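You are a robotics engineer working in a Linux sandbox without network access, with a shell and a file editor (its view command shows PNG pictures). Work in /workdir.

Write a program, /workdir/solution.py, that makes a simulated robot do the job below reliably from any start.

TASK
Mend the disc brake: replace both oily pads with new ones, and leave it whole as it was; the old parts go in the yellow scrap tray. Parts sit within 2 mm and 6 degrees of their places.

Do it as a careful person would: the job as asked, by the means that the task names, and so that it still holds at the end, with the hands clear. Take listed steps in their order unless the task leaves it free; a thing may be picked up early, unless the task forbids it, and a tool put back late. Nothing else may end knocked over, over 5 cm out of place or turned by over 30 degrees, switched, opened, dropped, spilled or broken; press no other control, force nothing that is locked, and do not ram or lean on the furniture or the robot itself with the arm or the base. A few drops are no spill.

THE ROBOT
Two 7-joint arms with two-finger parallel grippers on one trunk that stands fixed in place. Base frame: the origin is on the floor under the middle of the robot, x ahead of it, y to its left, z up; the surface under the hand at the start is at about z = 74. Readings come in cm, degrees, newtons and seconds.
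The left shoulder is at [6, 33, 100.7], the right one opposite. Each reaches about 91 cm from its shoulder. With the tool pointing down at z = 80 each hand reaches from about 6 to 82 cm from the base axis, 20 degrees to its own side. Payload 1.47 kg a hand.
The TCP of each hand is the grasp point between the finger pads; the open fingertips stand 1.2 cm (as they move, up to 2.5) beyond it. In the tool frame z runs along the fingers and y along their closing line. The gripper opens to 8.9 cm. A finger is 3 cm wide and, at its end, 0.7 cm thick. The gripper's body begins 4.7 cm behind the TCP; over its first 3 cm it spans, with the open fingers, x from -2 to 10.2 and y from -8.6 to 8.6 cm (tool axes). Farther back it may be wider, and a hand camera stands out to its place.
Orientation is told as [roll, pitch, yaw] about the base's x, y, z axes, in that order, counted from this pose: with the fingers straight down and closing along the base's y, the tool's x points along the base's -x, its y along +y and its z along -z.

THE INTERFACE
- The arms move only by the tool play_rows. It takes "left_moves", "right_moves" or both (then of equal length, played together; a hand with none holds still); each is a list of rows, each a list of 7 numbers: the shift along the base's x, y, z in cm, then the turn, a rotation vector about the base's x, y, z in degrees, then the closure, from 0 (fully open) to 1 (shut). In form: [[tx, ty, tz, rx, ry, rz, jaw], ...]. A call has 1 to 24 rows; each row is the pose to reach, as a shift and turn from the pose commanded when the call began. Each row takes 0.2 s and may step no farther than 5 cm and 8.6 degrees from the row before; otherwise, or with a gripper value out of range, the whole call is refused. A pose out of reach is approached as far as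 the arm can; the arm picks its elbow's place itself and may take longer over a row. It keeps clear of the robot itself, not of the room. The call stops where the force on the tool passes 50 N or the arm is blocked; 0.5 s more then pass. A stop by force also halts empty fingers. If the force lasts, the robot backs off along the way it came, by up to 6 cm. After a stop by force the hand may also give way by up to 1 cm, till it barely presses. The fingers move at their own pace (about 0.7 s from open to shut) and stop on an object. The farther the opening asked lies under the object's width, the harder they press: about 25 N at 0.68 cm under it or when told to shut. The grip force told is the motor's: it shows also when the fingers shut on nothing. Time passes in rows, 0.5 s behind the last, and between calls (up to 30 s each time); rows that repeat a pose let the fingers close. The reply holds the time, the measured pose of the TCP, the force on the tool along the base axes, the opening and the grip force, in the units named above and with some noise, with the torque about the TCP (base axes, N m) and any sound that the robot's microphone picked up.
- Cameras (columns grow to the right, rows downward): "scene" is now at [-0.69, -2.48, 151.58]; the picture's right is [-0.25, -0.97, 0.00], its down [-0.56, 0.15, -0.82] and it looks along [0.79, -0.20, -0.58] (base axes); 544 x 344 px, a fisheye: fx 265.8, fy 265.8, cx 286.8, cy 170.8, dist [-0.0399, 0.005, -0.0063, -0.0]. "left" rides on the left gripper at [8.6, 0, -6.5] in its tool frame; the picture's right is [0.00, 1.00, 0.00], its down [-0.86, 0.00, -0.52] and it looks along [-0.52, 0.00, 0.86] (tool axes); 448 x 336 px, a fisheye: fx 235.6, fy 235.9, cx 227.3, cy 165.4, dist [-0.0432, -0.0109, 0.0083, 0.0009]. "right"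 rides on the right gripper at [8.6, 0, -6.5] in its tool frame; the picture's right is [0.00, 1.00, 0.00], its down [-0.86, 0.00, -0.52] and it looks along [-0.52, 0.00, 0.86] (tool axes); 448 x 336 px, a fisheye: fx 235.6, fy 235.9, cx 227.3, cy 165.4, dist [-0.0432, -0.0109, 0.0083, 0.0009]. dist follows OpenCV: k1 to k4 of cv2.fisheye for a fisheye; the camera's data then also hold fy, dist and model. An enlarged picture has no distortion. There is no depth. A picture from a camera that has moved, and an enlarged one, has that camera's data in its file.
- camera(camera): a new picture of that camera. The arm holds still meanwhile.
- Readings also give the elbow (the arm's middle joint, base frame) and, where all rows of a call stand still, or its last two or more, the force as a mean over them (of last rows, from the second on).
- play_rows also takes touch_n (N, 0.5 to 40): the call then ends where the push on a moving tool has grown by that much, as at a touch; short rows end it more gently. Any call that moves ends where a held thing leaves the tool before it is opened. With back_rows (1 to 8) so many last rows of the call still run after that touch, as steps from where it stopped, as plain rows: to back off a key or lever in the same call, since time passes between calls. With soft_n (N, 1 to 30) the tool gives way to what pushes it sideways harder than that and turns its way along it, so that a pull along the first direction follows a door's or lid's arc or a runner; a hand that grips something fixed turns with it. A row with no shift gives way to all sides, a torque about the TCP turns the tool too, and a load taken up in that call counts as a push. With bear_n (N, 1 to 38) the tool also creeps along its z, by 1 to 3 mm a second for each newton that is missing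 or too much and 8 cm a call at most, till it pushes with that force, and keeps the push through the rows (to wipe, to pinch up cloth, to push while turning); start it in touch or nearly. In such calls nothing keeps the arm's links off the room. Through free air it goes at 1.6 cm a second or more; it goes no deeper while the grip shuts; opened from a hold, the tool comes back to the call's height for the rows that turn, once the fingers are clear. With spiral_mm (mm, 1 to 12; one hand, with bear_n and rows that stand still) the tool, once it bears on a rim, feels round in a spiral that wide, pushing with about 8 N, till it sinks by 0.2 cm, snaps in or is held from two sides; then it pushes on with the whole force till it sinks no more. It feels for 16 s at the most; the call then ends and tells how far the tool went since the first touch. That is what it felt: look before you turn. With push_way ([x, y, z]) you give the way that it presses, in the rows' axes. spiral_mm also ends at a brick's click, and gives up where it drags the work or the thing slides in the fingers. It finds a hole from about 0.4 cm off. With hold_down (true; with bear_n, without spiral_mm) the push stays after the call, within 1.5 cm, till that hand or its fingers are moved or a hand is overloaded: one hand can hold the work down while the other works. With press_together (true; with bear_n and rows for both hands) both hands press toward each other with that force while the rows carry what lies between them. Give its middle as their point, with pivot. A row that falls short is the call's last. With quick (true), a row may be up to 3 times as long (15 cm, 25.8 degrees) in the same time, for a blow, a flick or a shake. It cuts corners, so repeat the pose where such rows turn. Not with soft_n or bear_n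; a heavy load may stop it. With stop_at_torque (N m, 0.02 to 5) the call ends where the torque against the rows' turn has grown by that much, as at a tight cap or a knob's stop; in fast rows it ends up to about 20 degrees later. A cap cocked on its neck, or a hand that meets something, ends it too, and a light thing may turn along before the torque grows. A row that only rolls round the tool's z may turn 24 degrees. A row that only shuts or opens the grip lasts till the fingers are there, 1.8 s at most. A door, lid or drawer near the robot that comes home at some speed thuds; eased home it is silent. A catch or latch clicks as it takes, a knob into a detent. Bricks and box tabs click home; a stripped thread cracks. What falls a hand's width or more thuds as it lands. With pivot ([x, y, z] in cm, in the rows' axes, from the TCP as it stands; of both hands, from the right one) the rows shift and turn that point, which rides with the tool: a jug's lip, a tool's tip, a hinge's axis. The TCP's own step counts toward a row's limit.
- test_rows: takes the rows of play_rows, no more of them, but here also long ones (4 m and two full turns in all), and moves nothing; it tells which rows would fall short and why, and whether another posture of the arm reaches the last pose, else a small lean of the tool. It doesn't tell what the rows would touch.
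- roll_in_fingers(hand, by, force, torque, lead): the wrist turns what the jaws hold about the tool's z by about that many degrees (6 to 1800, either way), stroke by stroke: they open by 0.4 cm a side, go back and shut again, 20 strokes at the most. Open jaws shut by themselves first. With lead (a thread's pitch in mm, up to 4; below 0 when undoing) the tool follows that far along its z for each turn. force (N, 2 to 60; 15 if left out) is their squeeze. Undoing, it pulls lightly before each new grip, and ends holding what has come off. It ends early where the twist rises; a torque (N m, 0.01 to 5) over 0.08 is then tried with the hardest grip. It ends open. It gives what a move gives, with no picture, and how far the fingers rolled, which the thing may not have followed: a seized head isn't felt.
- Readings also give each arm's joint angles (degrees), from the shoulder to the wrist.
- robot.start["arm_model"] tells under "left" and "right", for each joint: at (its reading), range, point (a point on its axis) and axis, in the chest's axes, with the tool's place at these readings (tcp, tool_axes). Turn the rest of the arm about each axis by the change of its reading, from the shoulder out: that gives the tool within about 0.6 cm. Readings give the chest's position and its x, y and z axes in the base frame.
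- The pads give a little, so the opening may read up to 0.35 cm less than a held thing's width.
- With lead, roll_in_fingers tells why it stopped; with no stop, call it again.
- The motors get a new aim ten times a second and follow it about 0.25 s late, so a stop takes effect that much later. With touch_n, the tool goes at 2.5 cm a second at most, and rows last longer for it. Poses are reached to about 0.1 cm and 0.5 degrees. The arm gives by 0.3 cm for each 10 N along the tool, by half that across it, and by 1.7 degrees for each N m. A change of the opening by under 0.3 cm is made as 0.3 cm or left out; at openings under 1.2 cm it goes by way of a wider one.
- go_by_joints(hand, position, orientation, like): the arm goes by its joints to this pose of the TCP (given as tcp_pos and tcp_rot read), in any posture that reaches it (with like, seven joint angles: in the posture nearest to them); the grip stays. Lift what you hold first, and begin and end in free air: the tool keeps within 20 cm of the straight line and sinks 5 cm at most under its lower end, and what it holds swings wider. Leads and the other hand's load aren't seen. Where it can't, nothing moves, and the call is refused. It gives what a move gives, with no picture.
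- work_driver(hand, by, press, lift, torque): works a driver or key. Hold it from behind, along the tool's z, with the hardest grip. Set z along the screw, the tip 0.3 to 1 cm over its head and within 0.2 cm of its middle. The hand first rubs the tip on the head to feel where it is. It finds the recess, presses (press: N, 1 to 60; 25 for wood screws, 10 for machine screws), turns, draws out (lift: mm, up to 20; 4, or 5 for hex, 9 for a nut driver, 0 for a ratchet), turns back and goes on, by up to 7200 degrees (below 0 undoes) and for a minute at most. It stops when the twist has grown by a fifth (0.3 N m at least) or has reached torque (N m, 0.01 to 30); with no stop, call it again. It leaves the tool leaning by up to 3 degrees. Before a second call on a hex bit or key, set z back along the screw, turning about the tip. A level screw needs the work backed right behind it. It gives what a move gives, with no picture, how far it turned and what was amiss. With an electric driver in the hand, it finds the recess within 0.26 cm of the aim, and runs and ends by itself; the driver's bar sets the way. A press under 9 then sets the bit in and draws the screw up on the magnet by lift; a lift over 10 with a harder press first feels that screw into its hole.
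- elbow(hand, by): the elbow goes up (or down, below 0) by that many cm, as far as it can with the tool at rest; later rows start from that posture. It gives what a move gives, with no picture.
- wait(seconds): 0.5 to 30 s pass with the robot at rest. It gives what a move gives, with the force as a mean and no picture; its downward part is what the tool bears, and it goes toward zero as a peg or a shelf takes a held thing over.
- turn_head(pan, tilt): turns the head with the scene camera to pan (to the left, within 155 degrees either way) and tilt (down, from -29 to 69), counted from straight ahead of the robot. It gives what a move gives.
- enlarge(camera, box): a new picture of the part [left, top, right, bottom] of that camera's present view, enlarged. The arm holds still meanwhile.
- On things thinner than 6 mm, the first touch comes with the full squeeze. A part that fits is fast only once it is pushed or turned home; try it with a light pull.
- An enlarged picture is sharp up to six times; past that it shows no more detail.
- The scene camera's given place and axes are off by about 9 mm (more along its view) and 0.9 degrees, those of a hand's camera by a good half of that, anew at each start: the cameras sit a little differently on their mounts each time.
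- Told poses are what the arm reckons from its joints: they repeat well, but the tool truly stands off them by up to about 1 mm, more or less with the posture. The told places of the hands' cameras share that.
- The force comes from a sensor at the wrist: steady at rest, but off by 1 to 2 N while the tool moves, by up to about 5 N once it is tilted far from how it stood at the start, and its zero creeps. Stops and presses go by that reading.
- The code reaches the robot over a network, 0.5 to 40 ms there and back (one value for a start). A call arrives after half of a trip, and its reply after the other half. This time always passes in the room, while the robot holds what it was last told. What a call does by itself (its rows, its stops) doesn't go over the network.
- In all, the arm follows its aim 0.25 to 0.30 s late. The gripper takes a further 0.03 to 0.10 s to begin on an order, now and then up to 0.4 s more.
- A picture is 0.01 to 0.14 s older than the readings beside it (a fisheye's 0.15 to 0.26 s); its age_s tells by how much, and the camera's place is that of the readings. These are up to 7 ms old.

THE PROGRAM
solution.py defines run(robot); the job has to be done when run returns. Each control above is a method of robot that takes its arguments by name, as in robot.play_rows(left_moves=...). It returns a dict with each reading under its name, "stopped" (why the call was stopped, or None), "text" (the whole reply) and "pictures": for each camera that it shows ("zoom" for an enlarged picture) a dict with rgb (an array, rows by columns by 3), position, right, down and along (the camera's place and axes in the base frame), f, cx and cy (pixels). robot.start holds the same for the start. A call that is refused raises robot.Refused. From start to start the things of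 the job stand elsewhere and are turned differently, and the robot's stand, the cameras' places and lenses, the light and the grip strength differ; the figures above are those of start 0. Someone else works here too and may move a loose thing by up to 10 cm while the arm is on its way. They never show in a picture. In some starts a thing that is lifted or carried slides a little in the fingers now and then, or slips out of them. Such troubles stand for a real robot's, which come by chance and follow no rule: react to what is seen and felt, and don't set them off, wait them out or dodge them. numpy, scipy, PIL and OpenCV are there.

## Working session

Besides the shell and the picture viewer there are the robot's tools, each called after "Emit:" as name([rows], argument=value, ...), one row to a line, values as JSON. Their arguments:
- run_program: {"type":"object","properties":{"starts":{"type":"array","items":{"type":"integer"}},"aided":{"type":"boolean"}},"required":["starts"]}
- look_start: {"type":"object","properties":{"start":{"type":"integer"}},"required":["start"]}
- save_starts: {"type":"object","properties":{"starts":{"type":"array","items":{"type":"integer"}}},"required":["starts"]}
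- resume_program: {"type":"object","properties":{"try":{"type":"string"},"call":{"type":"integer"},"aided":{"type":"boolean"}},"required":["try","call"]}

Start 0 reads:
time_s: 0.0
left_tcp_pos: [45.97, 27.17, 103.06]
left_tcp_rot: [-0.1, -0.1, 0.1]
left_force: [0.0, 0.0, 0.0]
left_ft_torque: [0.0, 0.0, 0.0]
left_width: 8.87
left_grasp_force: 0.0
left_joint angles: [90.6, -42.8, -61.2, 119.0, -36.7, 85.9, -139.5]
left_elbow: [10.8, 50.99, 123.91]
right_tcp_pos: [42.36, -18.63, 106.95]
right_tcp_rot: [0.0, 0.0, 0.0]
right_force: [0.0, 0.0, 0.0]
right_ft_torque: [0.0, 0.0, 0.0]
right_width: 8.87
right_grasp_force: 0.1
right_joint angles: [93.7, -35.5, -53.6, 116.0, -27.9, 87.4, -132.6]
right_elbow: [11.2, -47.22, 126.39]
chest position: [0.02, 0.01, 100.71]
chest axes: [[1.0, 0.0004, 0.0], [-0.0004, 1.0, 0.0], [0.0, 0.0, 1.0]]
head pan, tilt: [-14.6, 35.4]
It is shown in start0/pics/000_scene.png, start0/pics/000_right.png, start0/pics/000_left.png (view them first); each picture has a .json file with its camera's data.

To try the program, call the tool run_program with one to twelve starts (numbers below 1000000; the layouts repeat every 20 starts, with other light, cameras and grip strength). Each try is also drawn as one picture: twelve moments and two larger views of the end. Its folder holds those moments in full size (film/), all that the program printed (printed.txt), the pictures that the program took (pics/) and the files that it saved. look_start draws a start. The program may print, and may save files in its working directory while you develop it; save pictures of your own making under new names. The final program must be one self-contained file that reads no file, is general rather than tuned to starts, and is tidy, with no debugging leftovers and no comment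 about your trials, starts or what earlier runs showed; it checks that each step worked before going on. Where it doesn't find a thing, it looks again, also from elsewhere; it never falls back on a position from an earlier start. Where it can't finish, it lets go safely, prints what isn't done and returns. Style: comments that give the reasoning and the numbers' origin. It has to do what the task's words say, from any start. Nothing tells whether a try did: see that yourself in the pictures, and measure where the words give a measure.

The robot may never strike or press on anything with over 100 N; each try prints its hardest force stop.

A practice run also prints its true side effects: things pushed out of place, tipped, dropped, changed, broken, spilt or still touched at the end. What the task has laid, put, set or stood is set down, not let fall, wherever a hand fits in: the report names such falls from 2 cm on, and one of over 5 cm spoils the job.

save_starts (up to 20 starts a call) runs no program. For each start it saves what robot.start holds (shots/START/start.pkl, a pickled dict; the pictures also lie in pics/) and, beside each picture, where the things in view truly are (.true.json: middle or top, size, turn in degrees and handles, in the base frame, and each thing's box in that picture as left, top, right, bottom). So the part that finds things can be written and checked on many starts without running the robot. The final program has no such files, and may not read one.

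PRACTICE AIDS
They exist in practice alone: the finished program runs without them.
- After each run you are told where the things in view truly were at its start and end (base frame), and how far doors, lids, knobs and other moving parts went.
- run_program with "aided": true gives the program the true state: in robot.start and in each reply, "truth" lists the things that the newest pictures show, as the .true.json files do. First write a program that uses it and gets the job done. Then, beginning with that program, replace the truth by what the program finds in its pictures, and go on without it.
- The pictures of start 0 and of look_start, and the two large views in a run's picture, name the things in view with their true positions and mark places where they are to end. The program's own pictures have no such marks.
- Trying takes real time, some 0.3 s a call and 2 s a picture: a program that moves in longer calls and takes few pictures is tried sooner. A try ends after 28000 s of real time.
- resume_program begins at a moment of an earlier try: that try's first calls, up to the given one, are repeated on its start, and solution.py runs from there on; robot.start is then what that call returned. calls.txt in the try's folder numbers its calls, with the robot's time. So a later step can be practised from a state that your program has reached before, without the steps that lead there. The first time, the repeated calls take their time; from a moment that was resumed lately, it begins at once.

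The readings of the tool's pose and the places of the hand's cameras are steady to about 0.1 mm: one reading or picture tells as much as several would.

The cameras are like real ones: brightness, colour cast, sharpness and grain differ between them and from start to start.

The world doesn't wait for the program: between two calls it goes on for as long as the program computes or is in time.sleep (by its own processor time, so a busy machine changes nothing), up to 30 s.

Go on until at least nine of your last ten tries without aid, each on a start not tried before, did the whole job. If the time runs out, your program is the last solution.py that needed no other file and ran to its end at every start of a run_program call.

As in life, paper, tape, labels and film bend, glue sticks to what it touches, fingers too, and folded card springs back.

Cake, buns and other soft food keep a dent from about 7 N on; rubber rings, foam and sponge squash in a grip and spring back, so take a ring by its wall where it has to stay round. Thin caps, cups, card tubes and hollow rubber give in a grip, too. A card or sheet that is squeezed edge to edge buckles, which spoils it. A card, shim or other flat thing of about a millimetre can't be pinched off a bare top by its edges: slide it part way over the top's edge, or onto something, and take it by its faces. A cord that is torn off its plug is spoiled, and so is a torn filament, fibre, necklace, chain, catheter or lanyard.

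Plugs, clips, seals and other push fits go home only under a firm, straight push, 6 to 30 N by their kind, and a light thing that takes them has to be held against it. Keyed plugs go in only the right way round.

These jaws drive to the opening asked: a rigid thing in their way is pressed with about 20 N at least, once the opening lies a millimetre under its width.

```bash
cd /workdir && ls -laR . | head -50 && cat start0/pics/*.json; nproc; free -g; python3 -c "import sys, numpy, scipy, cv2; print(sys.version, numpy.__version__, scipy.__version__, cv2.__version__)"; pip list 2>/dev/null
```

```text
.:
total 16
drwxr-xr-x  4 agent agent 4096 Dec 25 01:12 .
drwxr-xr-x 22 root  root  4096 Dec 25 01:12 ..
drwxr-xr-x  2 agent agent 4096 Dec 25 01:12 pics
drwxr-xr-x  3 agent agent 4096 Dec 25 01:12 start0

./pics:
total 8
drwxr-xr-x 2 agent agent 4096 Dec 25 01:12 .
drwxr-xr-x 4 agent agent 4096 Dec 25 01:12 ..

./start0:
total 12
drwxr-xr-x 3 agent agent 4096 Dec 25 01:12 .
drwxr-xr-x 4 agent agent 4096 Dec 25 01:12 ..
drwxr-xr-x 2 agent agent 4096 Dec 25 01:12 pics

./start0/pics:
total 712
drwxr-xr-x 2 agent agent   4096 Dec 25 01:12 .
drwxr-xr-x 3 agent agent   4096 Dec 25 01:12 ..
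-rw-r--r-- 1 agent agent    269 Jan  1  1970 000_left.json
-rw-r--r-- 1 agent agent 196623 Jan  1  1970 000_left.png
-rw-r--r-- 1 agent agent    272 Jan  1  1970 000_right.json
-rw-r--r-- 1 agent agent 213930 Jan  1  1970 000_right.png
-rw-r--r-- 1 agent agent    270 Jan  1  1970 000_scene.json
-rw-r--r-- 1 agent agent 289058 Jan  1  1970 000_scene.png
{"position": [37.43, 27.19, 109.44], "right": [-0.0009, 1.0, -0.0023], "down": [0.855, 0.002, 0.5187], "along": [0.5187, -0.0015, -0.855], "f": 235.6, "cx": 227.3, "cy": 165.4, "fy": 235.9, "dist": [-0.0432, -0.0109, 0.0083, 0.0009], "model": "fisheye", "age_s": 0.255}{"position": [33.69, -18.65, 113.41], "right": [0.0007, 1.0, -0.0007], "down": [0.8563, -0.0002, 0.5165], "along": [0.5165, -0.001, -0.8563], "f": 235.6, "cx": 227.3, "cy": 165.4, "fy": 235.9, "dist": [-0.0432, -0.0109, 0.0083, 0.0009], "model": "fisheye", "age_s": 0.232}{"position": [-0.69, -2.48, 151.58], "right": [-0.2513, -0.9679, 0.0], "down": [-0.5607, 0.1456, -0.8151], "along": [0.789, -0.2049, -0.5793], "f": 265.8, "cx": 286.8, "cy": 170.8, "fy": 265.8, "dist": [-0.0399, 0.005, -0.0063, -0.0], "model": "fisheye", "age_s": 0.177}2
               total        used        free      shared  buff/cache   available
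Mem:               3           0           3           0           0           3
Swap:              0           0           0
3.13.15 (main, Aug  5 2026, 12:25:43) [GCC 15.3.0] 2.3.5 1.16.1 4.12.0
```

View /workdir/start0/pics/000_scene.png

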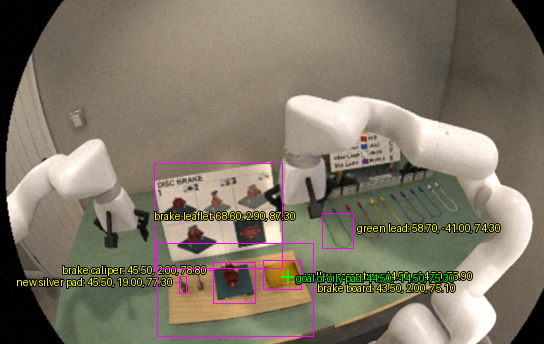

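View /workdir/start0/pics/000_right.png

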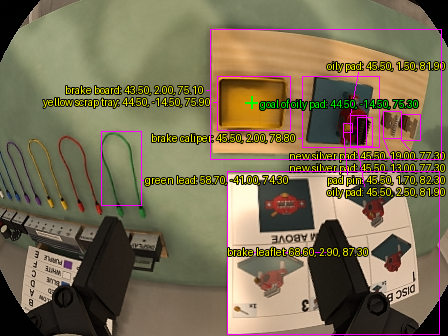

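View /workdir/start0/pics/000_left.png

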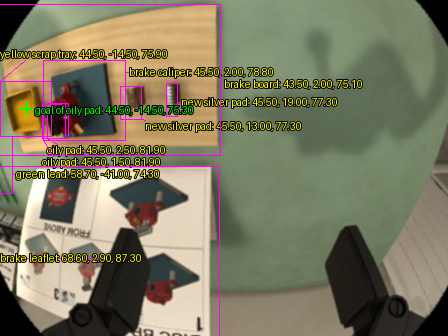

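Emit:
save_starts(starts=[0,1,2,3,4,5,6,7,8,9,10,11,12,13,14,15,16,17,18,19])

```text
shots/0: start.pkl, pics/000_scene.true.json, pics/000_right.true.json, pics/000_left.true.json
shots/1: start.pkl, pics/000_scene.true.json, pics/000_right.true.json, pics/000_left.true.json
shots/2: start.pkl, pics/000_scene.true.json, pics/000_right.true.json, pics/000_left.true.json
shots/3: start.pkl, pics/000_scene.true.json, pics/000_right.true.json, pics/000_left.true.json
shots/4: start.pkl, pics/000_scene.true.json, pics/000_right.true.json, pics/000_left.true.json
shots/5: start.pkl, pics/000_scene.true.json, pics/000_right.true.json, pics/000_left.true.json
shots/6: start.pkl, pics/000_scene.true.json, pics/000_right.true.json, pics/000_left.true.json
shots/7: start.pkl, pics/000_scene.true.json, pics/000_right.true.json, pics/000_left.true.json
shots/8: start.pkl, pics/000_scene.true.json, pics/000_right.true.json, pics/000_left.true.json
shots/9: start.pkl, pics/000_scene.true.json, pics/000_right.true.json, pics/000_left.true.json
shots/10: start.pkl, pics/000_scene.true.json, pics/000_right.true.json, pics/000_left.true.json
shots/11: start.pkl, pics/000_scene.true.json, pics/000_right.true.json, pics/000_left.true.json
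shots/12: start.pkl, pics/000_scene.true.json, pics/000_right.true.json, pics/000_left.true.json
shots/13: start.pkl, pics/000_scene.true.json, pics/000_right.true.json, pics/000_left.true.json
shots/14: start.pkl, pics/000_scene.true.json, pics/000_right.true.json, pics/000_left.true.json
shots/15: start.pkl, pics/000_scene.true.json, pics/000_right.true.json, pics/000_left.true.json
shots/16: start.pkl, pics/000_scene.true.json, pics/000_right.true.json, pics/000_left.true.json
shots/17: start.pkl, pics/000_scene.true.json, pics/000_right.true.json, pics/000_left.true.json
shots/18: start.pkl, pics/000_scene.true.json, pics/000_right.true.json, pics/000_left.true.json
shots/19: start.pkl, pics/000_scene.true.json, pics/000_right.true.json, pics/000_left.true.json
```

Emit:
look_start(start=1)

```text
time_s: 0.0
left_tcp_pos: [40.98, 21.41, 106.61]
left_tcp_rot: [0.2, -0.1, 0.0]
left_force: [0.0, 0.0, 0.0]
left_ft_torque: [0.0, 0.0, 0.0]
left_width: 8.89
left_grasp_force: 0.1
left_joint angles: [84.1, -37.2, -47.8, 120.4, -26.9, 87.1, -135.7]
left_elbow: [8.3, 48.2, 126.21]
right_tcp_pos: [37.51, -11.23, 107.71]
right_tcp_rot: [0.0, 0.0, 0.1]
right_force: [0.0, 0.0, 0.0]
right_ft_torque: [0.0, 0.0, 0.0]
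right_width: 8.89
right_grasp_force: 0.0
right_joint angles: [55.8, -19.6, -17.5, 117.5, -5.8, 81.3, -139.9]
right_elbow: [4.41, -38.09, 130.0]
chest position: [-0.02, 0.01, 100.71]
chest axes: [[1.0, 0.0004, 0.0], [-0.0004, 1.0, 0.0], [0.0, 0.0, 1.0]]
head pan, tilt: [-3.1, 49.6]
pictures: runs/002_start1/pics/000_scene.png, runs/002_start1/pics/000_right.png, runs/002_start1/pics/000_left.png
```

```bash
cd /workdir && cat shots/0/pics/000_right.true.json; echo; python3 -c "
import pickle
d=pickle.load(open('shots/0/start.pkl','rb'))
for k,v in d.items():
    if k=='pictures':
        for c,p in v.items(): print(c,{kk:(vv.shape if kk=='rgb' else vv) for kk,vv in p.items()})
    else: print(k,':',v)
"; ls -R shots/0 runs
```

```text
{"time_s": 0.0, "things": [{"name": "new silver pad", "centre": [45.5, 19.0, 77.3], "size": [0.7, 4.2, 4.8], "yaw": -90.0, "tilt": 1, "foot_top_z": [74.9, 79.7], "box": [401, 114, 420, 140]}, {"name": "new silver pad", "centre": [45.5, 13.0, 77.3], "size": [0.7, 4.2, 4.8], "yaw": 90.0, "tilt": 1, "foot_top_z": [74.9, 79.7], "box": [383, 111, 401, 138]}, {"name": "pad pin", "centre": [45.5, 1.7, 82.3], "size": [1.1, 1.0, 4.7], "yaw": 0.0, "tilt": 90, "foot_top_z": [81.9, 82.8], "box": [343, 123, 352, 132]}, {"name": "oily pad", "centre": [45.5, 2.5, 81.9], "size": [0.7, 4.2, 4.8], "yaw": -90.0, "tilt": 0, "foot_top_z": [79.5, 84.3], "box": [357, 117, 372, 146]}, {"name": "oily pad", "centre": [45.5, 1.5, 81.9], "size": [0.7, 4.2, 4.8], "yaw": 90.0, "tilt": 0, "foot_top_z": [79.5, 84.3], "box": [350, 115, 366, 146]}, {"name": "scrap tray", "top": [44.5, -14.5, 75.3], "size": [10.4, 7.9], "yaw": -90.0}, {"name": "yellow scrap tray", "centre": [44.5, -14.5, 75.9], "size": [11.0, 8.5, 2.0], "yaw": -90.0, "tilt": 0, "foot_top_z": [74.9, 76.9], "box":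 [217, 76, 290, 130]}, {"name": "brake caliper", "centre": [45.5, 2.0, 78.8], "size": [12.0, 12.0, 7.9], "yaw": -90.0, "tilt": 0, "foot_top_z": [74.9, 82.8], "box": [302, 76, 379, 147]}, {"name": "brake board", "centre": [43.5, 2.0, 75.1], "size": [46.0, 22.0, 2.3], "yaw": -90.0, "tilt": 0, "foot_top_z": [74.0, 76.3], "box": [210, 29, 441, 159]}, {"name": "brake leaflet", "centre": [68.6, 2.9, 87.3], "size": [42.0, 19.3, 26.5], "yaw": -89.0, "tilt": 0, "foot_top_z": [74.0, 100.5], "box": [227, 171, 439, 334]}, {"name": "green lead", "centre": [58.7, -41.0, 74.3], "corners": [[51.3, -38.9, 74.2], [51.1, -42.6, 74.2], [68.1, -44.0, 74.6], [68.1, -38.0, 74.6]], "top_z": 74.7, "box": [101, 131, 141, 205]}]}
stopped : None
text : time_s: 0.0
left_tcp_pos: [45.97, 27.17, 103.06]
left_tcp_rot: [-0.1, -0.1, 0.1]
left_force: [0.0, 0.0, 0.0]
left_ft_torque: [0.0, 0.0, 0.0]
left_width: 8.87
left_grasp_force: 0.0
left_joint angles: [90.6, -42.8, -61.2, 119.0, -36.7, 85.9, -139.5]
left_elbow: [10.8, 50.99, 123.91]
right_tcp_pos: [42.36, -18.63, 106.95]
right_tcp_rot: [0.0, 0.0, 0.0]
right_force: [0.0, 0.0, 0.0]
right_ft_torque: [0.0, 0.0, 0.0]
right_width: 8.87
right_grasp_force: 0.1
right_joint angles: [93.7, -35.5, -53.6, 116.0, -27.9, 87.4, -132.6]
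right_elbow: [11.2, -47.22, 126.39]
chest position: [0.02, 0.01, 100.71]
chest axes: [[1.0, 0.0004, 0.0], [-0.0004, 1.0, 0.0], [0.0, 0.0, 1.0]]
head pan, tilt: [-14.6, 35.4]
time_s : 0.0
left_tcp_pos : [45.97, 27.17, 103.06]
left_tcp_rot : [-0.1, -0.1, 0.1]
left_force : [0.0, 0.0, 0.0]
left_ft_torque : [0.0, 0.0, 0.0]
left_width : 8.87
left_grasp_force : 0.0
left_joint angles : [90.6, -42.8, -61.2, 119.0, -36.7, 85.9, -139.5]
left_elbow : [10.8, 50.99, 123.91]
right_tcp_pos : [42.36, -18.63, 106.95]
right_tcp_rot : [0.0, 0.0, 0.0]
right_force : [0.0, 0.0, 0.0]
right_ft_torque : [0.0, 0.0, 0.0]
right_width : 8.87
right_grasp_force : 0.1
right_joint angles : [93.7, -35.5, -53.6, 116.0, -27.9, 87.4, -132.6]
right_elbow : [11.2, -47.22, 126.39]
chest position : [0.02, 0.01, 100.71]
chest axes : [[1.0, 0.0004, 0.0], [-0.0004, 1.0, 0.0], [0.0, 0.0, 1.0]]
head pan, tilt : [-14.6, 35.4]
scene {'position': array([ -0.69,  -2.48, 151.58]), 'right': array([-0.2513, -0.9679,  0.    ]), 'down': array([-0.5607,  0.1456, -0.8151]), 'along': array([ 0.789 , -0.2049, -0.5793]), 'f': 265.8, 'cx': 286.8, 'cy': 170.8, 'fy': 265.8, 'dist': array([-0.0399,  0.005 , -0.0063, -0.    ]), 'model': 'fisheye', 'age_s': 0.177, 'rgb': (344, 544, 3)}
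right {'position': array([ 33.69, -18.65, 113.41]), 'right': array([ 7.e-04,  1.e+00, -7.e-04]), 'down': array([ 8.563e-01, -2.000e-04,  5.165e-01]), 'along': array([ 0.5165, -0.001 , -0.8563]), 'f': 235.6, 'cx': 227.3, 'cy': 165.4, 'fy': 235.9, 'dist': array([-0.0432, -0.0109,  0.0083,  0.0009]), 'model': 'fisheye', 'age_s': 0.232, 'rgb': (336, 448, 3)}
left {'position': array([ 37.43,  27.19, 109.44]), 'right': array([-9.0e-04,  1.0e+00, -2.3e-03]), 'down': array([0.855 , 0.002 , 0.5187]), 'along': array([ 0.5187, -0.0015, -0.855 ]), 'f': 235.6, 'cx': 227.3, 'cy': 165.4, 'fy': 235.9, 'dist': array([-0.0432, -0.0109,  0.0083,  0.0009]), 'model': 'fisheye', 'age_s': 0.255, 'rgb': (336, 448, 3)}
arm_model : {'left': {'at': [90.62, -42.84, -61.23, 119.02, -36.7, 85.87, -139.53], 'range': [[-175.0, 175.0], [-116.0, 118.0], [-175.0, 175.0], [-3.0, 181.0], [-175.0, 175.0], [-95.0, 178.0], [-175.0, 175.0]], 'point': [[6.0, 33.0, 0.0], [6.0, 33.0, 0.0], [6.21, 52.92, 21.48], [10.8, 51.02, 23.2], [40.14, 32.12, 27.02], [40.14, 32.12, 27.02], [45.95, 27.18, 17.34]], 'axis': [[0.0, 0.0, -1.0], [0.9999, -0.0108, 0.0], [-0.0073, -0.6799, -0.7332], [0.4881, 0.6375, -0.5961], [-0.7596, 0.6466, 0.0695], [0.6482, 0.7615, 0.0001], [-0.002, 0.0016, 1.0]], 'slides': [False, False, False, False, False, False, False], 'tcp': [45.98, 27.15, 2.36], 'tool_axes': [[-1.0, -0.0011, -0.002], [-0.0011, 1.0, -0.0016], [0.002, -0.0016, -1.0]]}, 'right': {'at': [93.75, -35.52, -53.56, 115.97, -27.89, 87.37, -132.6], 'range': [[-175.0, 175.0], [-116.0, 118.0], [-175.0, 175.0], [-3.0, 181.0], [-175.0, 175.0], [-95.0, 178.0], [-175.0, 175.0]], 'point': [[6.0, -33.0, 0.0], [6.0, -33.0, 0.0], [7.11, -49.99, 23.85], [11.16, -47.18, 25.66], [37.22, -24.23, 30.92], [37.22, -24.23, 30.92], [42.36, -18.64, 21.22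]], 'axis': [[0.0, 0.0, 1.0], [-0.9979, -0.0654, 0.0], [0.038, -0.5798, 0.8139], [-0.6356, 0.6145, 0.4674], [0.6766, 0.7349, -0.0461], [-0.7357, 0.6773, 0.0002], [-0.0003, 0.0, -1.0]], 'slides': [False, False, False, False, False, False, False], 'tcp': [42.36, -18.64, 6.24], 'tool_axes': [[-1.0, 0.0007, 0.0003], [0.0007, 1.0, 0.0], [-0.0003, 0.0, -1.0]]}}
runs:
002_start1

runs/002_start1:
pics

runs/002_start1/pics:
000_left.json
000_left.png
000_right.json
000_right.png
000_scene.json
000_scene.png

shots/0:
pics
start.pkl

shots/0/pics:
000_left.json
000_left.png
000_left.true.json
000_right.json
000_right.png
000_right.true.json
000_scene.json
000_scene.png
000_scene.true.json
```

```bash
cd /workdir && python3 -c "
import json,pickle
for s in range(20):
    seen={}
    for c in ['scene','right','left']:
        t=json.load(open(f'shots/{s}/pics/000_{c}.true.json'))
        ts=t if isinstance(t,list) else t.get('things',t)
        for o in ts:
            key=json.dumps({k:v for k,v in o.items() if k not in('box',)})
            seen[key]=1
    print('start',s)
    if s<3:
      for k in seen: print('  ',k)
"
python3 -c "
import cv2,numpy as np
ims=[cv2.imread(f'/workdir/shots/{s}/pics/000_scene.png') for s in range(20)]
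for k in range(2):
    rows=[np.hstack(ims[k*12+r*3:k*12+r*3+3]+[np.zeros_like(ims[0])]*(3-len(ims[k*12+r*3:k*12+r*3+3]))) for r in range(4)]
    cv2.imwrite(f'/workdir/pics/scenes{k}.png',np.vstack(rows))
"
```

```text
start 0
   {"name": "new silver pad", "centre": [45.5, 19.0, 77.3], "size": [0.7, 4.2, 4.8], "yaw": -90.0, "tilt": 1, "foot_top_z": [74.9, 79.7]}
   {"name": "new silver pad", "centre": [45.5, 13.0, 77.3], "size": [0.7, 4.2, 4.8], "yaw": 90.0, "tilt": 1, "foot_top_z": [74.9, 79.7]}
   {"name": "pad pin", "centre": [45.5, 1.7, 82.3], "size": [1.1, 1.0, 4.7], "yaw": 0.0, "tilt": 90, "foot_top_z": [81.9, 82.8]}
   {"name": "oily pad", "centre": [45.5, 2.5, 81.9], "size": [0.7, 4.2, 4.8], "yaw": -90.0, "tilt": 0, "foot_top_z": [79.5, 84.3]}
   {"name": "oily pad", "centre": [45.5, 1.5, 81.9], "size": [0.7, 4.2, 4.8], "yaw": 90.0, "tilt": 0, "foot_top_z": [79.5, 84.3]}
   {"name": "scrap tray", "top": [44.5, -14.5, 75.3], "size": [10.4, 7.9], "yaw": -90.0}
   {"name": "yellow scrap tray", "centre": [44.5, -14.5, 75.9], "size": [11.0, 8.5, 2.0], "yaw": -90.0, "tilt": 0, "foot_top_z": [74.9, 76.9]}
   {"name": "brake caliper", "centre": [45.5, 2.0, 78.8], "size": [12.0, 12.0, 7.9], "yaw": -90.0, "tilt": 0, "foot_top_z": [74.9, 82.8]}
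   {"name": "brake board", "centre": [43.5, 2.0, 75.1], "size": [46.0, 22.0, 2.3], "yaw": -90.0, "tilt": 0, "foot_top_z": [74.0, 76.3]}
   {"name": "brake leaflet", "centre": [68.6, 2.9, 87.3], "size": [42.0, 19.3, 26.5], "yaw": -89.0, "tilt": 0, "foot_top_z": [74.0, 100.5]}
   {"name": "green lead", "centre": [58.7, -41.0, 74.3], "corners": [[51.3, -38.9, 74.2], [51.1, -42.6, 74.2], [68.1, -44.0, 74.6], [68.1, -38.0, 74.6]], "top_z": 74.7}
start 1
   {"name": "new silver pad", "centre": [50.5, 24.0, 77.3], "size": [0.7, 4.2, 4.8], "yaw": -90.0, "tilt": 1, "foot_top_z": [74.9, 79.7]}
   {"name": "new silver pad", "centre": [50.5, 18.0, 77.3], "size": [0.7, 4.2, 4.8], "yaw": 90.0, "tilt": 1, "foot_top_z": [74.9, 79.7]}
   {"name": "pad pin", "centre": [50.5, 6.7, 82.3], "size": [1.1, 1.0, 4.7], "yaw": 0.0, "tilt": 90, "foot_top_z": [81.9, 82.8]}
   {"name": "oily pad", "centre": [50.5, 7.5, 81.9], "size": [0.7, 4.2, 4.8], "yaw": -90.0, "tilt": 0, "foot_top_z": [79.5, 84.3]}
   {"name": "oily pad", "centre": [50.5, 6.5, 81.9], "size": [0.7, 4.2, 4.8], "yaw": 90.0, "tilt": 0, "foot_top_z": [79.5, 84.3]}
   {"name": "scrap tray", "top": [49.5, -9.5, 75.3], "size": [10.4, 7.9], "yaw": -90.0}
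   {"name": "brake caliper", "centre": [50.5, 7.0, 78.8], "size": [12.0, 12.0, 7.9], "yaw": -90.0, "tilt": 0, "foot_top_z": [74.9, 82.8]}
   {"name": "yellow scrap tray", "centre": [49.5, -9.5, 75.9], "size": [11.0, 8.5, 2.0], "yaw": -90.0, "tilt": 0, "foot_top_z": [74.9, 76.9]}
   {"name": "brake board", "centre": [48.5, 7.0, 75.1], "size": [46.0, 22.0, 2.3], "yaw": -90.0, "tilt": 0, "foot_top_z": [74.0, 76.3]}
   {"name": "brake leaflet", "centre": [75.5, 10.7, 87.3], "size": [42.0, 19.3, 26.5], "yaw": -97.0, "tilt": 0, "foot_top_z": [74.0, 100.5]}
start 2
   {"name": "new silver pad", "centre": [45.5, 19.0, 77.3], "size": [0.7, 4.2, 4.8], "yaw": -90.0, "tilt": 1, "foot_top_z": [74.9, 79.7]}
   {"name": "new silver pad", "centre": [45.5, 13.0, 77.3], "size": [0.7, 4.2, 4.8], "yaw": 90.0, "tilt": 1, "foot_top_z": [74.9, 79.7]}
   {"name": "pad pin", "centre": [45.5, 1.6, 82.3], "size": [1.1, 1.0, 4.7], "yaw": 0.0, "tilt": 90, "foot_top_z": [81.9, 82.8]}
   {"name": "oily pad", "centre": [45.5, 2.5, 81.9], "size": [0.7, 4.2, 4.8], "yaw": -90.0, "tilt": 0, "foot_top_z": [79.5, 84.3]}
   {"name": "oily pad", "centre": [45.5, 1.5, 81.9], "size": [0.7, 4.2, 4.8], "yaw": 90.0, "tilt": 0, "foot_top_z": [79.5, 84.3]}
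   {"name": "scrap tray", "top": [44.5, -14.5, 75.3], "size": [10.4, 7.9], "yaw": -90.0}
   {"name": "yellow scrap tray", "centre": [44.5, -14.5, 75.9], "size": [11.0, 8.5, 2.0], "yaw": -90.0, "tilt": 0, "foot_top_z": [74.9, 76.9]}
   {"name": "brake caliper", "centre": [45.5, 2.0, 78.8], "size": [12.0, 12.0, 7.9], "yaw": -90.0, "tilt": 0, "foot_top_z": [74.9, 82.8]}
   {"name": "brake board", "centre": [43.5, 2.0, 75.1], "size": [46.0, 22.0, 2.3], "yaw": -90.0, "tilt": 0, "foot_top_z": [74.0, 76.3]}
   {"name": "brake leaflet", "centre": [68.6, 7.4, 87.3], "size": [42.0, 19.3, 26.5], "yaw": -88.0, "tilt": 0, "foot_top_z": [74.0, 100.5]}
   {"name": "green lead", "centre": [58.6, -41.0, 74.3], "corners": [[51.3, -38.9, 74.2], [51.1, -42.6, 74.2], [68.1, -44.0, 74.6], [68.1, -38.0, 74.6]], "top_z": 74.7}
   {"name": "green plug", "centre": [70.2, -38.0, 74.6], "size": [1.3, 1.3, 4.6], "yaw": -90.0, "tilt": 90, "foot_top_z": [74.0, 75.3]}
start 3
start 4
start 5
start 6
start 7
start 8
start 9
start 10
start 11
start 12
start 13
start 14
start 15
start 16
start 17
start 18
start 19
```

View /workdir/pics/scenes0.png

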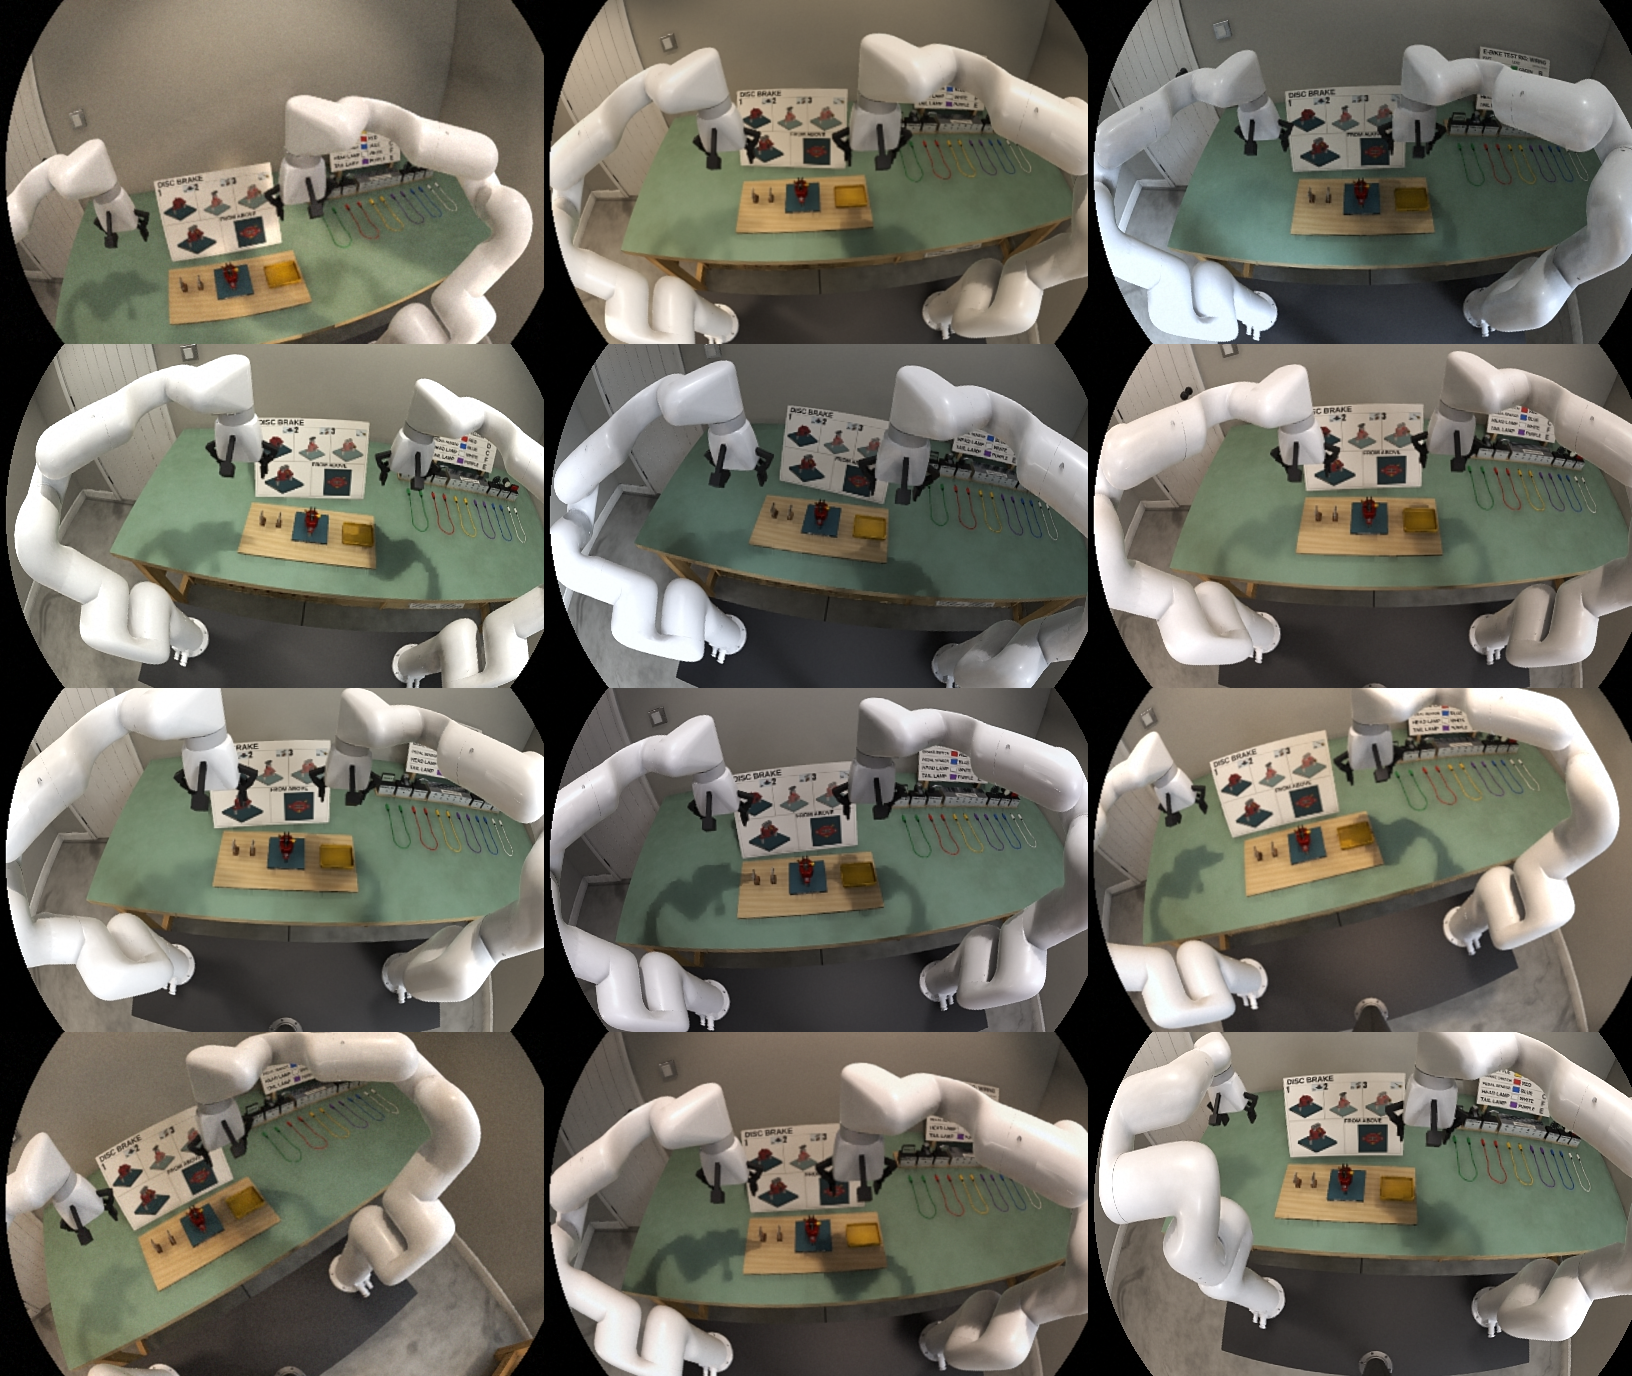

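```bash
cd /workdir && python3 -c "
import json,pickle
for s in range(20):
    seen={}
    for c in ['scene','right','left']:
        t=json.load(open(f'shots/{s}/pics/000_{c}.true.json'))
        for o in t['things']:
            key=(o['name'],tuple(o.get('centre',o.get('top'))),o.get('yaw'))
            seen[key]=1
    d=pickle.load(open(f'shots/{s}/start.pkl','rb'))
    print('start',s, d['left_tcp_pos'],d['right_tcp_pos'],d['head pan, tilt'])
    print('   ',' | '.join(f'{k[0]} {list(k[1])} {k[2]}' for k in sorted(seen) if k[0] not in ('scrap tray',) and 'lead' not in k[0] and 'plug' not in k[0]).replace('new silver ','N').replace('brake ','').replace('yellow scrap ',''))
"
```

```text
start 0 [45.97, 27.17, 103.06] [42.36, -18.63, 106.95] [-14.6, 35.4]
    board [43.5, 2.0, 75.1] -90.0 | caliper [45.5, 2.0, 78.8] -90.0 | leaflet [68.6, 2.9, 87.3] -89.0 | Npad [45.5, 13.0, 77.3] 90.0 | Npad [45.5, 19.0, 77.3] -90.0 | oily pad [45.5, 1.5, 81.9] 90.0 | oily pad [45.5, 2.5, 81.9] -90.0 | pad pin [45.5, 1.7, 82.3] 0.0 | tray [44.5, -14.5, 75.9] -90.0
start 1 [40.98, 21.41, 106.61] [37.51, -11.23, 107.71] [-3.1, 49.6]
    board [48.5, 7.0, 75.1] -90.0 | caliper [50.5, 7.0, 78.8] -90.0 | leaflet [75.5, 10.7, 87.3] -97.0 | Npad [50.5, 18.0, 77.3] 90.0 | Npad [50.5, 24.0, 77.3] -90.0 | oily pad [50.5, 6.5, 81.9] 90.0 | oily pad [50.5, 7.5, 81.9] -90.0 | pad pin [50.5, 6.7, 82.3] 0.0 | tray [49.5, -9.5, 75.9] -90.0
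start 2 [46.17, 26.92, 100.76] [44.9, -11.37, 100.02] [-0.9, 50.5]
    board [43.5, 2.0, 75.1] -90.0 | caliper [45.5, 2.0, 78.8] -90.0 | leaflet [68.6, 7.4, 87.3] -88.0 | Npad [45.5, 13.0, 77.3] 90.0 | Npad [45.5, 19.0, 77.3] -90.0 | oily pad [45.5, 1.5, 81.9] 90.0 | oily pad [45.5, 2.5, 81.9] -90.0 | pad pin [45.5, 1.6, 82.3] 0.0 | tray [44.5, -14.5, 75.9] -90.0
start 3 [42.02, 19.34, 107.5] [46.93, -20.13, 105.05] [8.9, 51.6]
    board [48.5, 2.0, 75.1] -90.0 | caliper [50.5, 2.0, 78.8] -90.0 | leaflet [74.8, 4.6, 87.3] -83.0 | Npad [50.5, 13.0, 77.3] 90.0 | Npad [50.5, 19.0, 77.3] -90.0 | oily pad [50.5, 1.5, 81.9] 90.0 | oily pad [50.5, 2.5, 81.9] -90.0 | pad pin [50.5, 1.7, 82.3] 0.0 | tray [49.5, -14.5, 75.9] -90.0
start 4 [37.19, 27.57, 107.2] [38.52, -7.12, 106.64] [9.3, 52.3]
    board [48.5, 12.0, 75.1] -90.0 | caliper [50.5, 12.0, 78.8] -90.0 | Npad [50.5, 23.0, 77.3] 90.0 | Npad [50.5, 29.0, 77.3] -90.0 | oily pad [50.5, 11.5, 81.9] 90.0 | oily pad [50.5, 12.5, 81.9] -90.0 | pad pin [50.5, 11.6, 82.3] 0.0 | tray [49.5, -4.5, 75.9] -90.0
start 5 [43.01, 17.07, 100.38] [43.39, -16.0, 103.76] [1.2, 55.4]
    board [43.5, 2.0, 75.1] -90.0 | caliper [45.5, 2.0, 78.8] -90.0 | leaflet [68.6, 4.9, 87.3] -87.0 | Npad [45.5, 13.0, 77.3] 90.0 | Npad [45.5, 19.0, 77.3] -90.0 | oily pad [45.5, 1.5, 81.9] 90.0 | oily pad [45.5, 2.5, 81.9] -90.0 | pad pin [45.5, 1.7, 82.3] 0.0 | tray [44.5, -14.5, 75.9] -90.0
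start 6 [35.8, 15.71, 109.85] [44.81, -11.53, 102.98] [2.2, 57.2]
    board [43.5, 2.0, 75.1] -90.0 | caliper [45.5, 2.0, 78.8] -90.0 | leaflet [67.8, 8.9, 87.3] -84.0 | Npad [45.5, 13.0, 77.3] 90.0 | Npad [45.5, 19.0, 77.3] -90.0 | oily pad [45.5, 1.5, 81.9] 90.0 | oily pad [45.5, 2.5, 81.9] -90.0 | pad pin [45.5, 1.6, 82.3] 0.0 | tray [44.5, -14.5, 75.9] -90.0
start 7 [45.15, 20.7, 103.66] [44.0, -14.33, 104.15] [-5.8, 52.7]
    board [43.5, 2.0, 75.1] -90.0 | caliper [45.5, 2.0, 78.8] -90.0 | leaflet [66.9, 4.7, 87.3] -87.0 | Npad [45.5, 13.0, 77.3] 90.0 | Npad [45.5, 19.0, 77.3] -90.0 | oily pad [45.5, 1.5, 81.9] 90.0 | oily pad [45.5, 2.5, 81.9] -90.0 | pad pin [45.5, 1.6, 82.3] 0.0 | tray [44.5, -14.5, 75.9] -90.0
start 8 [48.52, 36.92, 101.76] [43.98, -14.39, 102.39] [-15.2, 61.4]
    board [43.5, 7.0, 75.1] -90.0 | caliper [45.5, 7.0, 78.8] -90.0 | leaflet [67.1, 14.3, 87.3] -91.0 | Npad [45.5, 18.0, 77.3] 90.0 | Npad [45.5, 24.0, 77.3] -90.0 | oily pad [45.5, 6.5, 81.9] 90.0 | oily pad [45.5, 7.5, 81.9] -90.0 | pad pin [45.5, 6.7, 82.3] 0.0 | tray [44.5, -9.5, 75.9] -90.0
start 9 [41.76, 19.97, 104.02] [43.04, -17.05, 102.57] [-34.1, 57.4]
    board [43.5, -3.0, 75.1] -90.0 | caliper [45.5, -3.0, 78.8] -90.0 | leaflet [67.2, -0.6, 87.3] -92.0 | Npad [45.5, 8.0, 77.3] 90.0 | Npad [45.5, 14.0, 77.3] -90.0 | oily pad [45.5, -3.5, 81.9] 90.0 | oily pad [45.5, -2.5, 81.9] -90.0 | pad pin [45.5, -3.3, 82.3] 0.0 | tray [44.5, -19.5, 75.9] -90.0
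start 10 [41.78, 19.93, 103.56] [38.13, -9.0, 106.2] [-3.9, 50.7]
    board [43.5, 2.0, 75.1] -90.0 | caliper [45.5, 2.0, 78.8] -90.0 | leaflet [67.1, 4.1, 87.3] -90.0 | Npad [45.5, 13.0, 77.3] 90.0 | Npad [45.5, 19.0, 77.3] -90.0 | oily pad [45.5, 1.5, 81.9] 90.0 | oily pad [45.5, 2.5, 81.9] -90.0 | pad pin [45.5, 1.7, 82.3] 0.0 | tray [44.5, -14.5, 75.9] -90.0
start 11 [48.77, 42.15, 103.49] [38.31, -8.14, 107.11] [2.4, 57.6]
    board [43.5, 12.0, 75.1] -90.0 | caliper [45.5, 12.0, 78.8] -90.0 | leaflet [68.8, 14.6, 87.3] -87.0 | Npad [45.5, 23.0, 77.3] 90.0 | Npad [45.5, 29.0, 77.3] -90.0 | oily pad [45.5, 11.5, 81.9] 90.0 | oily pad [45.5, 12.5, 81.9] -90.0 | pad pin [45.5, 11.6, 82.3] 0.0 | tray [44.5, -4.5, 75.9] -90.0
start 12 [41.99, 19.48, 106.99] [42.47, -18.41, 103.05] [7.4, 52.4]
    board [53.5, -3.0, 75.1] -90.0 | caliper [55.5, -3.0, 78.8] -90.0 | Npad [55.5, 8.0, 77.3] 90.0 | Npad [55.5, 14.0, 77.3] -90.0 | oily pad [55.5, -3.5, 81.9] 90.0 | oily pad [55.5, -2.5, 81.9] -90.0 | pad pin [55.5, -3.3, 82.3] 0.0 | tray [54.5, -19.5, 75.9] -90.0
start 13 [42.75, 17.53, 105.42] [37.16, -12.32, 110.2] [-12.9, 47.0]
    board [53.5, 2.0, 75.1] -90.0 | caliper [55.5, 2.0, 78.8] -90.0 | Npad [55.5, 13.0, 77.3] 90.0 | Npad [55.5, 19.0, 77.3] -90.0 | oily pad [55.5, 1.5, 81.9] 90.0 | oily pad [55.5, 2.5, 81.9] -90.0 | tray [54.5, -14.5, 75.9] -90.0
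start 14 [41.53, 20.45, 106.7] [42.89, -17.38, 103.76] [34.9, 68.2]
    board [43.5, 2.0, 75.1] -90.0 | caliper [45.5, 2.0, 78.8] -90.0 | leaflet [67.7, 1.2, 87.3] -88.0 | Npad [45.5, 13.0, 77.3] 90.0 | Npad [45.5, 19.0, 77.3] -90.0 | oily pad [45.5, 1.5, 81.9] 90.0 | oily pad [45.5, 2.5, 81.9] -90.0 | pad pin [45.5, 1.7, 82.3] 0.0 | tray [44.5, -14.5, 75.9] -90.0
start 15 [40.14, 23.04, 110.12] [37.66, -10.62, 110.76] [24.4, 43.6]
    board [43.5, 7.0, 75.1] -90.0 | caliper [45.5, 7.0, 78.8] -90.0 | leaflet [67.5, 14.3, 87.3] -92.0 | Npad [45.5, 18.0, 77.3] 90.0 | Npad [45.5, 24.0, 77.3] -90.0 | oily pad [45.5, 6.5, 81.9] 90.0 | oily pad [45.5, 7.5, 81.9] -90.0 | pad pin [45.5, 6.6, 82.3] 0.0 | tray [44.5, -9.5, 75.9] -90.0
start 16 [42.98, 17.04, 99.98] [36.26, -14.78, 108.32] [14.2, 63.9]
    board [43.5, 2.0, 75.1] -90.0 | caliper [45.5, 2.0, 78.8] -90.0 | leaflet [70.0, 2.1, 87.3] -82.0 | Npad [45.5, 13.0, 77.3] 90.0 | Npad [45.5, 19.0, 77.3] -90.0 | oily pad [45.5, 1.5, 81.9] 90.0 | oily pad [45.5, 2.5, 81.9] -90.0 | pad pin [45.5, 1.6, 82.3] 0.0 | tray [44.5, -14.5, 75.9] -90.0
start 17 [44.78, 33.7, 106.48] [38.66, -6.25, 106.19] [36.0, 68.8]
    board [53.5, 12.0, 75.1] -90.0 | caliper [55.5, 12.0, 78.8] -90.0 | Npad [55.5, 23.0, 77.3] 90.0 | Npad [55.5, 29.0, 77.3] -90.0 | oily pad [55.5, 11.5, 81.9] 90.0 | oily pad [55.5, 12.5, 81.9] -90.0 | tray [54.5, -4.5, 75.9] -90.0
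start 18 [42.96, 17.24, 106.02] [44.42, -12.89, 100.03] [-3.8, 51.4]
    board [43.5, 2.0, 75.1] -90.0 | caliper [45.5, 2.0, 78.8] -90.0 | leaflet [69.3, 9.3, 87.3] -89.0 | Npad [45.5, 13.0, 77.3] 90.0 | Npad [45.5, 19.0, 77.3] -90.0 | oily pad [45.5, 1.5, 81.9] 90.0 | oily pad [45.5, 2.5, 81.9] -90.0 | pad pin [45.5, 1.7, 82.3] 0.0 | tray [44.5, -14.5, 75.9] -90.0
start 19 [37.8, 26.65, 108.04] [38.67, -6.16, 105.93] [6.4, 55.8]
    board [48.5, 12.0, 75.1] -90.0 | caliper [50.5, 12.0, 78.8] -90.0 | leaflet [73.2, 20.1, 87.3] -85.0 | Npad [50.5, 23.0, 77.3] 90.0 | Npad [50.5, 29.0, 77.3] -90.0 | oily pad [50.5, 11.5, 81.9] 90.0 | oily pad [50.5, 12.5, 81.9] -90.0 | pad pin [50.5, 11.7, 82.3] 0.0 | tray [49.5, -4.5, 75.9] -90.0
```

```bash
mkdir -p /workdir/dev && cd /workdir && cat > dev/base.py <<'EOF'
import numpy as np, cv2, json, pickle
from scipy.spatial.transform import Rotation as Rot
R0=np.diag([-1.,1.,-1.])
def ori(roll=0,pitch=0,yaw=0):
    return Rot.from_euler('xyz',[roll,pitch,yaw],degrees=True).as_matrix()@R0
def eul(R): return Rot.from_matrix(R@R0).as_euler('xyz',degrees=True)
class Bot:
    def __init__(s,robot):
        s.r=robot; s.last=robot.start; s.n=0
        s.p={h:np.array(s.last[h+'_tcp_pos'],float) for h in('left','right')}
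        s.R={h:ori(*s.last[h+'_tcp_rot']) for h in('left','right')}
        s.jaw={h:float(np.clip(1-s.last[h+'_width']/8.9,0,1)) for h in('left','right')}
        for h in s.jaw:
            if abs(s.last[h+'_grasp_force'])>5: s.jaw[h]=1.0
    def rep(s,h,tag=''):
        l=s.last
        print(tag,h,'t',l.get('time_s'),'p',l[h+'_tcp_pos'],'r',l[h+'_tcp_rot'],'F',l[h+'_force'],'T',l[h+'_ft_torque'],'w',l[h+'_width'],'g',l[h+'_grasp_force'],'stop',l['stopped'], 'cmd',np.round(s.p[h],2), [ (k,v) for k,v in l.items() if 'sound' in k or 'heard' in k])
    def go(s,h,p=None,R=None,jaw=None,step=4.0,ang=8.0,hold=0,tag='',**kw):
        p=s.p[h] if p is None else np.array(p,float); R=s.R[h] if R is None else R
        j=s.jaw[h] if jaw is None else jaw
        d=p-s.p[h]; rv=Rot.from_matrix(R@s.R[h].T).as_rotvec(degrees=True)
        n=max(1,int(np.ceil(np.linalg.norm(d)/step)),int(np.ceil(np.linalg.norm(rv)/ang)))
        done=0
        while done<n:
            m=min(24-hold,n-done)
            rows=[list(d*(i+1)/n)+list(rv*(i+1)/n)+[j] for i in range(m)]
            if done+m==n: rows+= [rows[-1]]*hold
            s.last=s.r.play_rows(**{h+'_moves':[[float(x) for x in r] for r in rows]},**kw)
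            s.p[h]=s.p[h]+d*m/n; s.R[h]=Rot.from_rotvec(rv*m/n,degrees=True).as_matrix()@s.R[h]
            done+=m
            if s.last['stopped']:
                s.p[h]=np.array(s.last[h+'_tcp_pos'],float); s.R[h]=ori(*s.last[h+'_tcp_rot']); break
        s.jaw[h]=j
        s.rep(h,tag)
        return s.last
    def width(s,h,w,**kw): return s.go(h,jaw=float(np.clip(1-w/8.9,0,1)),**kw)
    def save(s,pic,name):
        cv2.imwrite(name+'.png',pic['rgb'][:,:,::-1])
        pickle.dump(pic,open(name+'.pkl','wb'))
    def cam(s,c,name):
        r=s.r.camera(camera=c); pic=r['pictures'][c]; s.save(pic,name); s.lastcam=r; return pic
    def zoom(s,c,box,name):
        r=s.r.enlarge(camera=c,box=[int(round(b)) for b in box]); pic=r['pictures']['zoom']; s.save(pic,name); s.lastcam=r; return pic
def project(pic,P):
    P=np.atleast_2d(np.array(P,float))-pic['position']
    x,y,z=P@pic['right'],P@pic['down'],P@pic['along']
    if pic.get('model')=='fisheye':
        r=np.hypot(x,y); th=np.arctan2(r,z); k=pic['dist']
        td=th*(1+k[0]*th**2+k[1]*th**4+k[2]*th**6+k[3]*th**8); sc=td/np.maximum(r,1e-9)
        return np.c_[pic['f']*x*sc+pic['cx'],pic['fy']*y*sc+pic['cy']]
    return np.c_[pic['f']*x/z+pic['cx'],pic.get('fy',pic['f'])*y/z+pic['cy']]
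def truth(r,name): return [t for t in r.get('truth',[]) if t['name']==name]
EOF
cat > dev/e1.py <<'EOF'
def run(robot):
    b=Bot(robot)
    print(robot.start.get('truth'))
    r=robot.turn_head(pan=3,tilt=45); print(r['text']); print(r.keys())
    b.go('right',[35,-32,105])
    b.go('left',[35,36,105])
    pic=b.cam('scene','s0')
    def zat(c,pic,P,half,name):
        u=project(pic,P)[0]
        return b.zoom(c,[u[0]-half,u[1]-half*.75,u[0]+half,u[1]+half*.75],name)
    z=zat('scene',pic,[68.6,2.9,87.3],75,'leaf'); print({k:(v if k!='rgb' else v.shape) for k,v in z.items()}); print(b.lastcam['text'])
    zat('scene',pic,[45.5,2,80],40,'cal_scene')
    # leaflet from hand camera
    b.go('right',[40,0,105],ori(0,-30,0))
    pic=b.cam('right','r_leaf')
    for i,(x,y,zz) in enumerate([(73,16,94),(73,3,94),(73,-10,94),(64,12,81),(64,-7,81)]):
        zat('right',pic,[x,y,zz],70,f'leaf{i}')
    b.go('right',[40,2,98],ori(0,0,0))
    b.go('right',[45,2,90],ori(0,0,0))
    pic=b.cam('right','r_a')
    z=zat('right',pic,[45.5,2,81],70,'cal_a'); print({k:(v if k!='rgb' else v.shape) for k,v in z.items()})
    b.go('right',[50,2,93],ori(0,31,0))
    pic=b.cam('right','r_b')
    zat('right',pic,[45.5,2,81],70,'cal_b')
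    b.go('right',[45,-3,92],ori(0,0,0))
    b.go('right',[45.5,-3,88],ori(0,-20,90))
    pic=b.cam('right','r_c')
    zat('right',pic,[45.5,2,81],70,'cal_c')
    b.go('right',[40,-25,105],ori(0,0,0))
    b.go('left',[45.5,16,88],ori(0,0,0))
    pic=b.cam('left','l_a')
    zat('left',pic,[45.5,16,77],80,'new_a')
    b.go('left',[45.5,7,88],ori(0,-20,-90))
    pic=b.cam('left','l_c')
    zat('left',pic,[45.5,2,81],70,'cal_d')
    b.go('left',[45.5,23,84],ori(0,-10,-60))
    pic=b.cam('left','l_d')
    zat('left',pic,[45.5,16,77],80,'new_b')
    b.go('left',[45.5,23,100],ori(0,0,0))
EOF
cat dev/base.py dev/e1.py > solution.py
```

```text
(no output)
```

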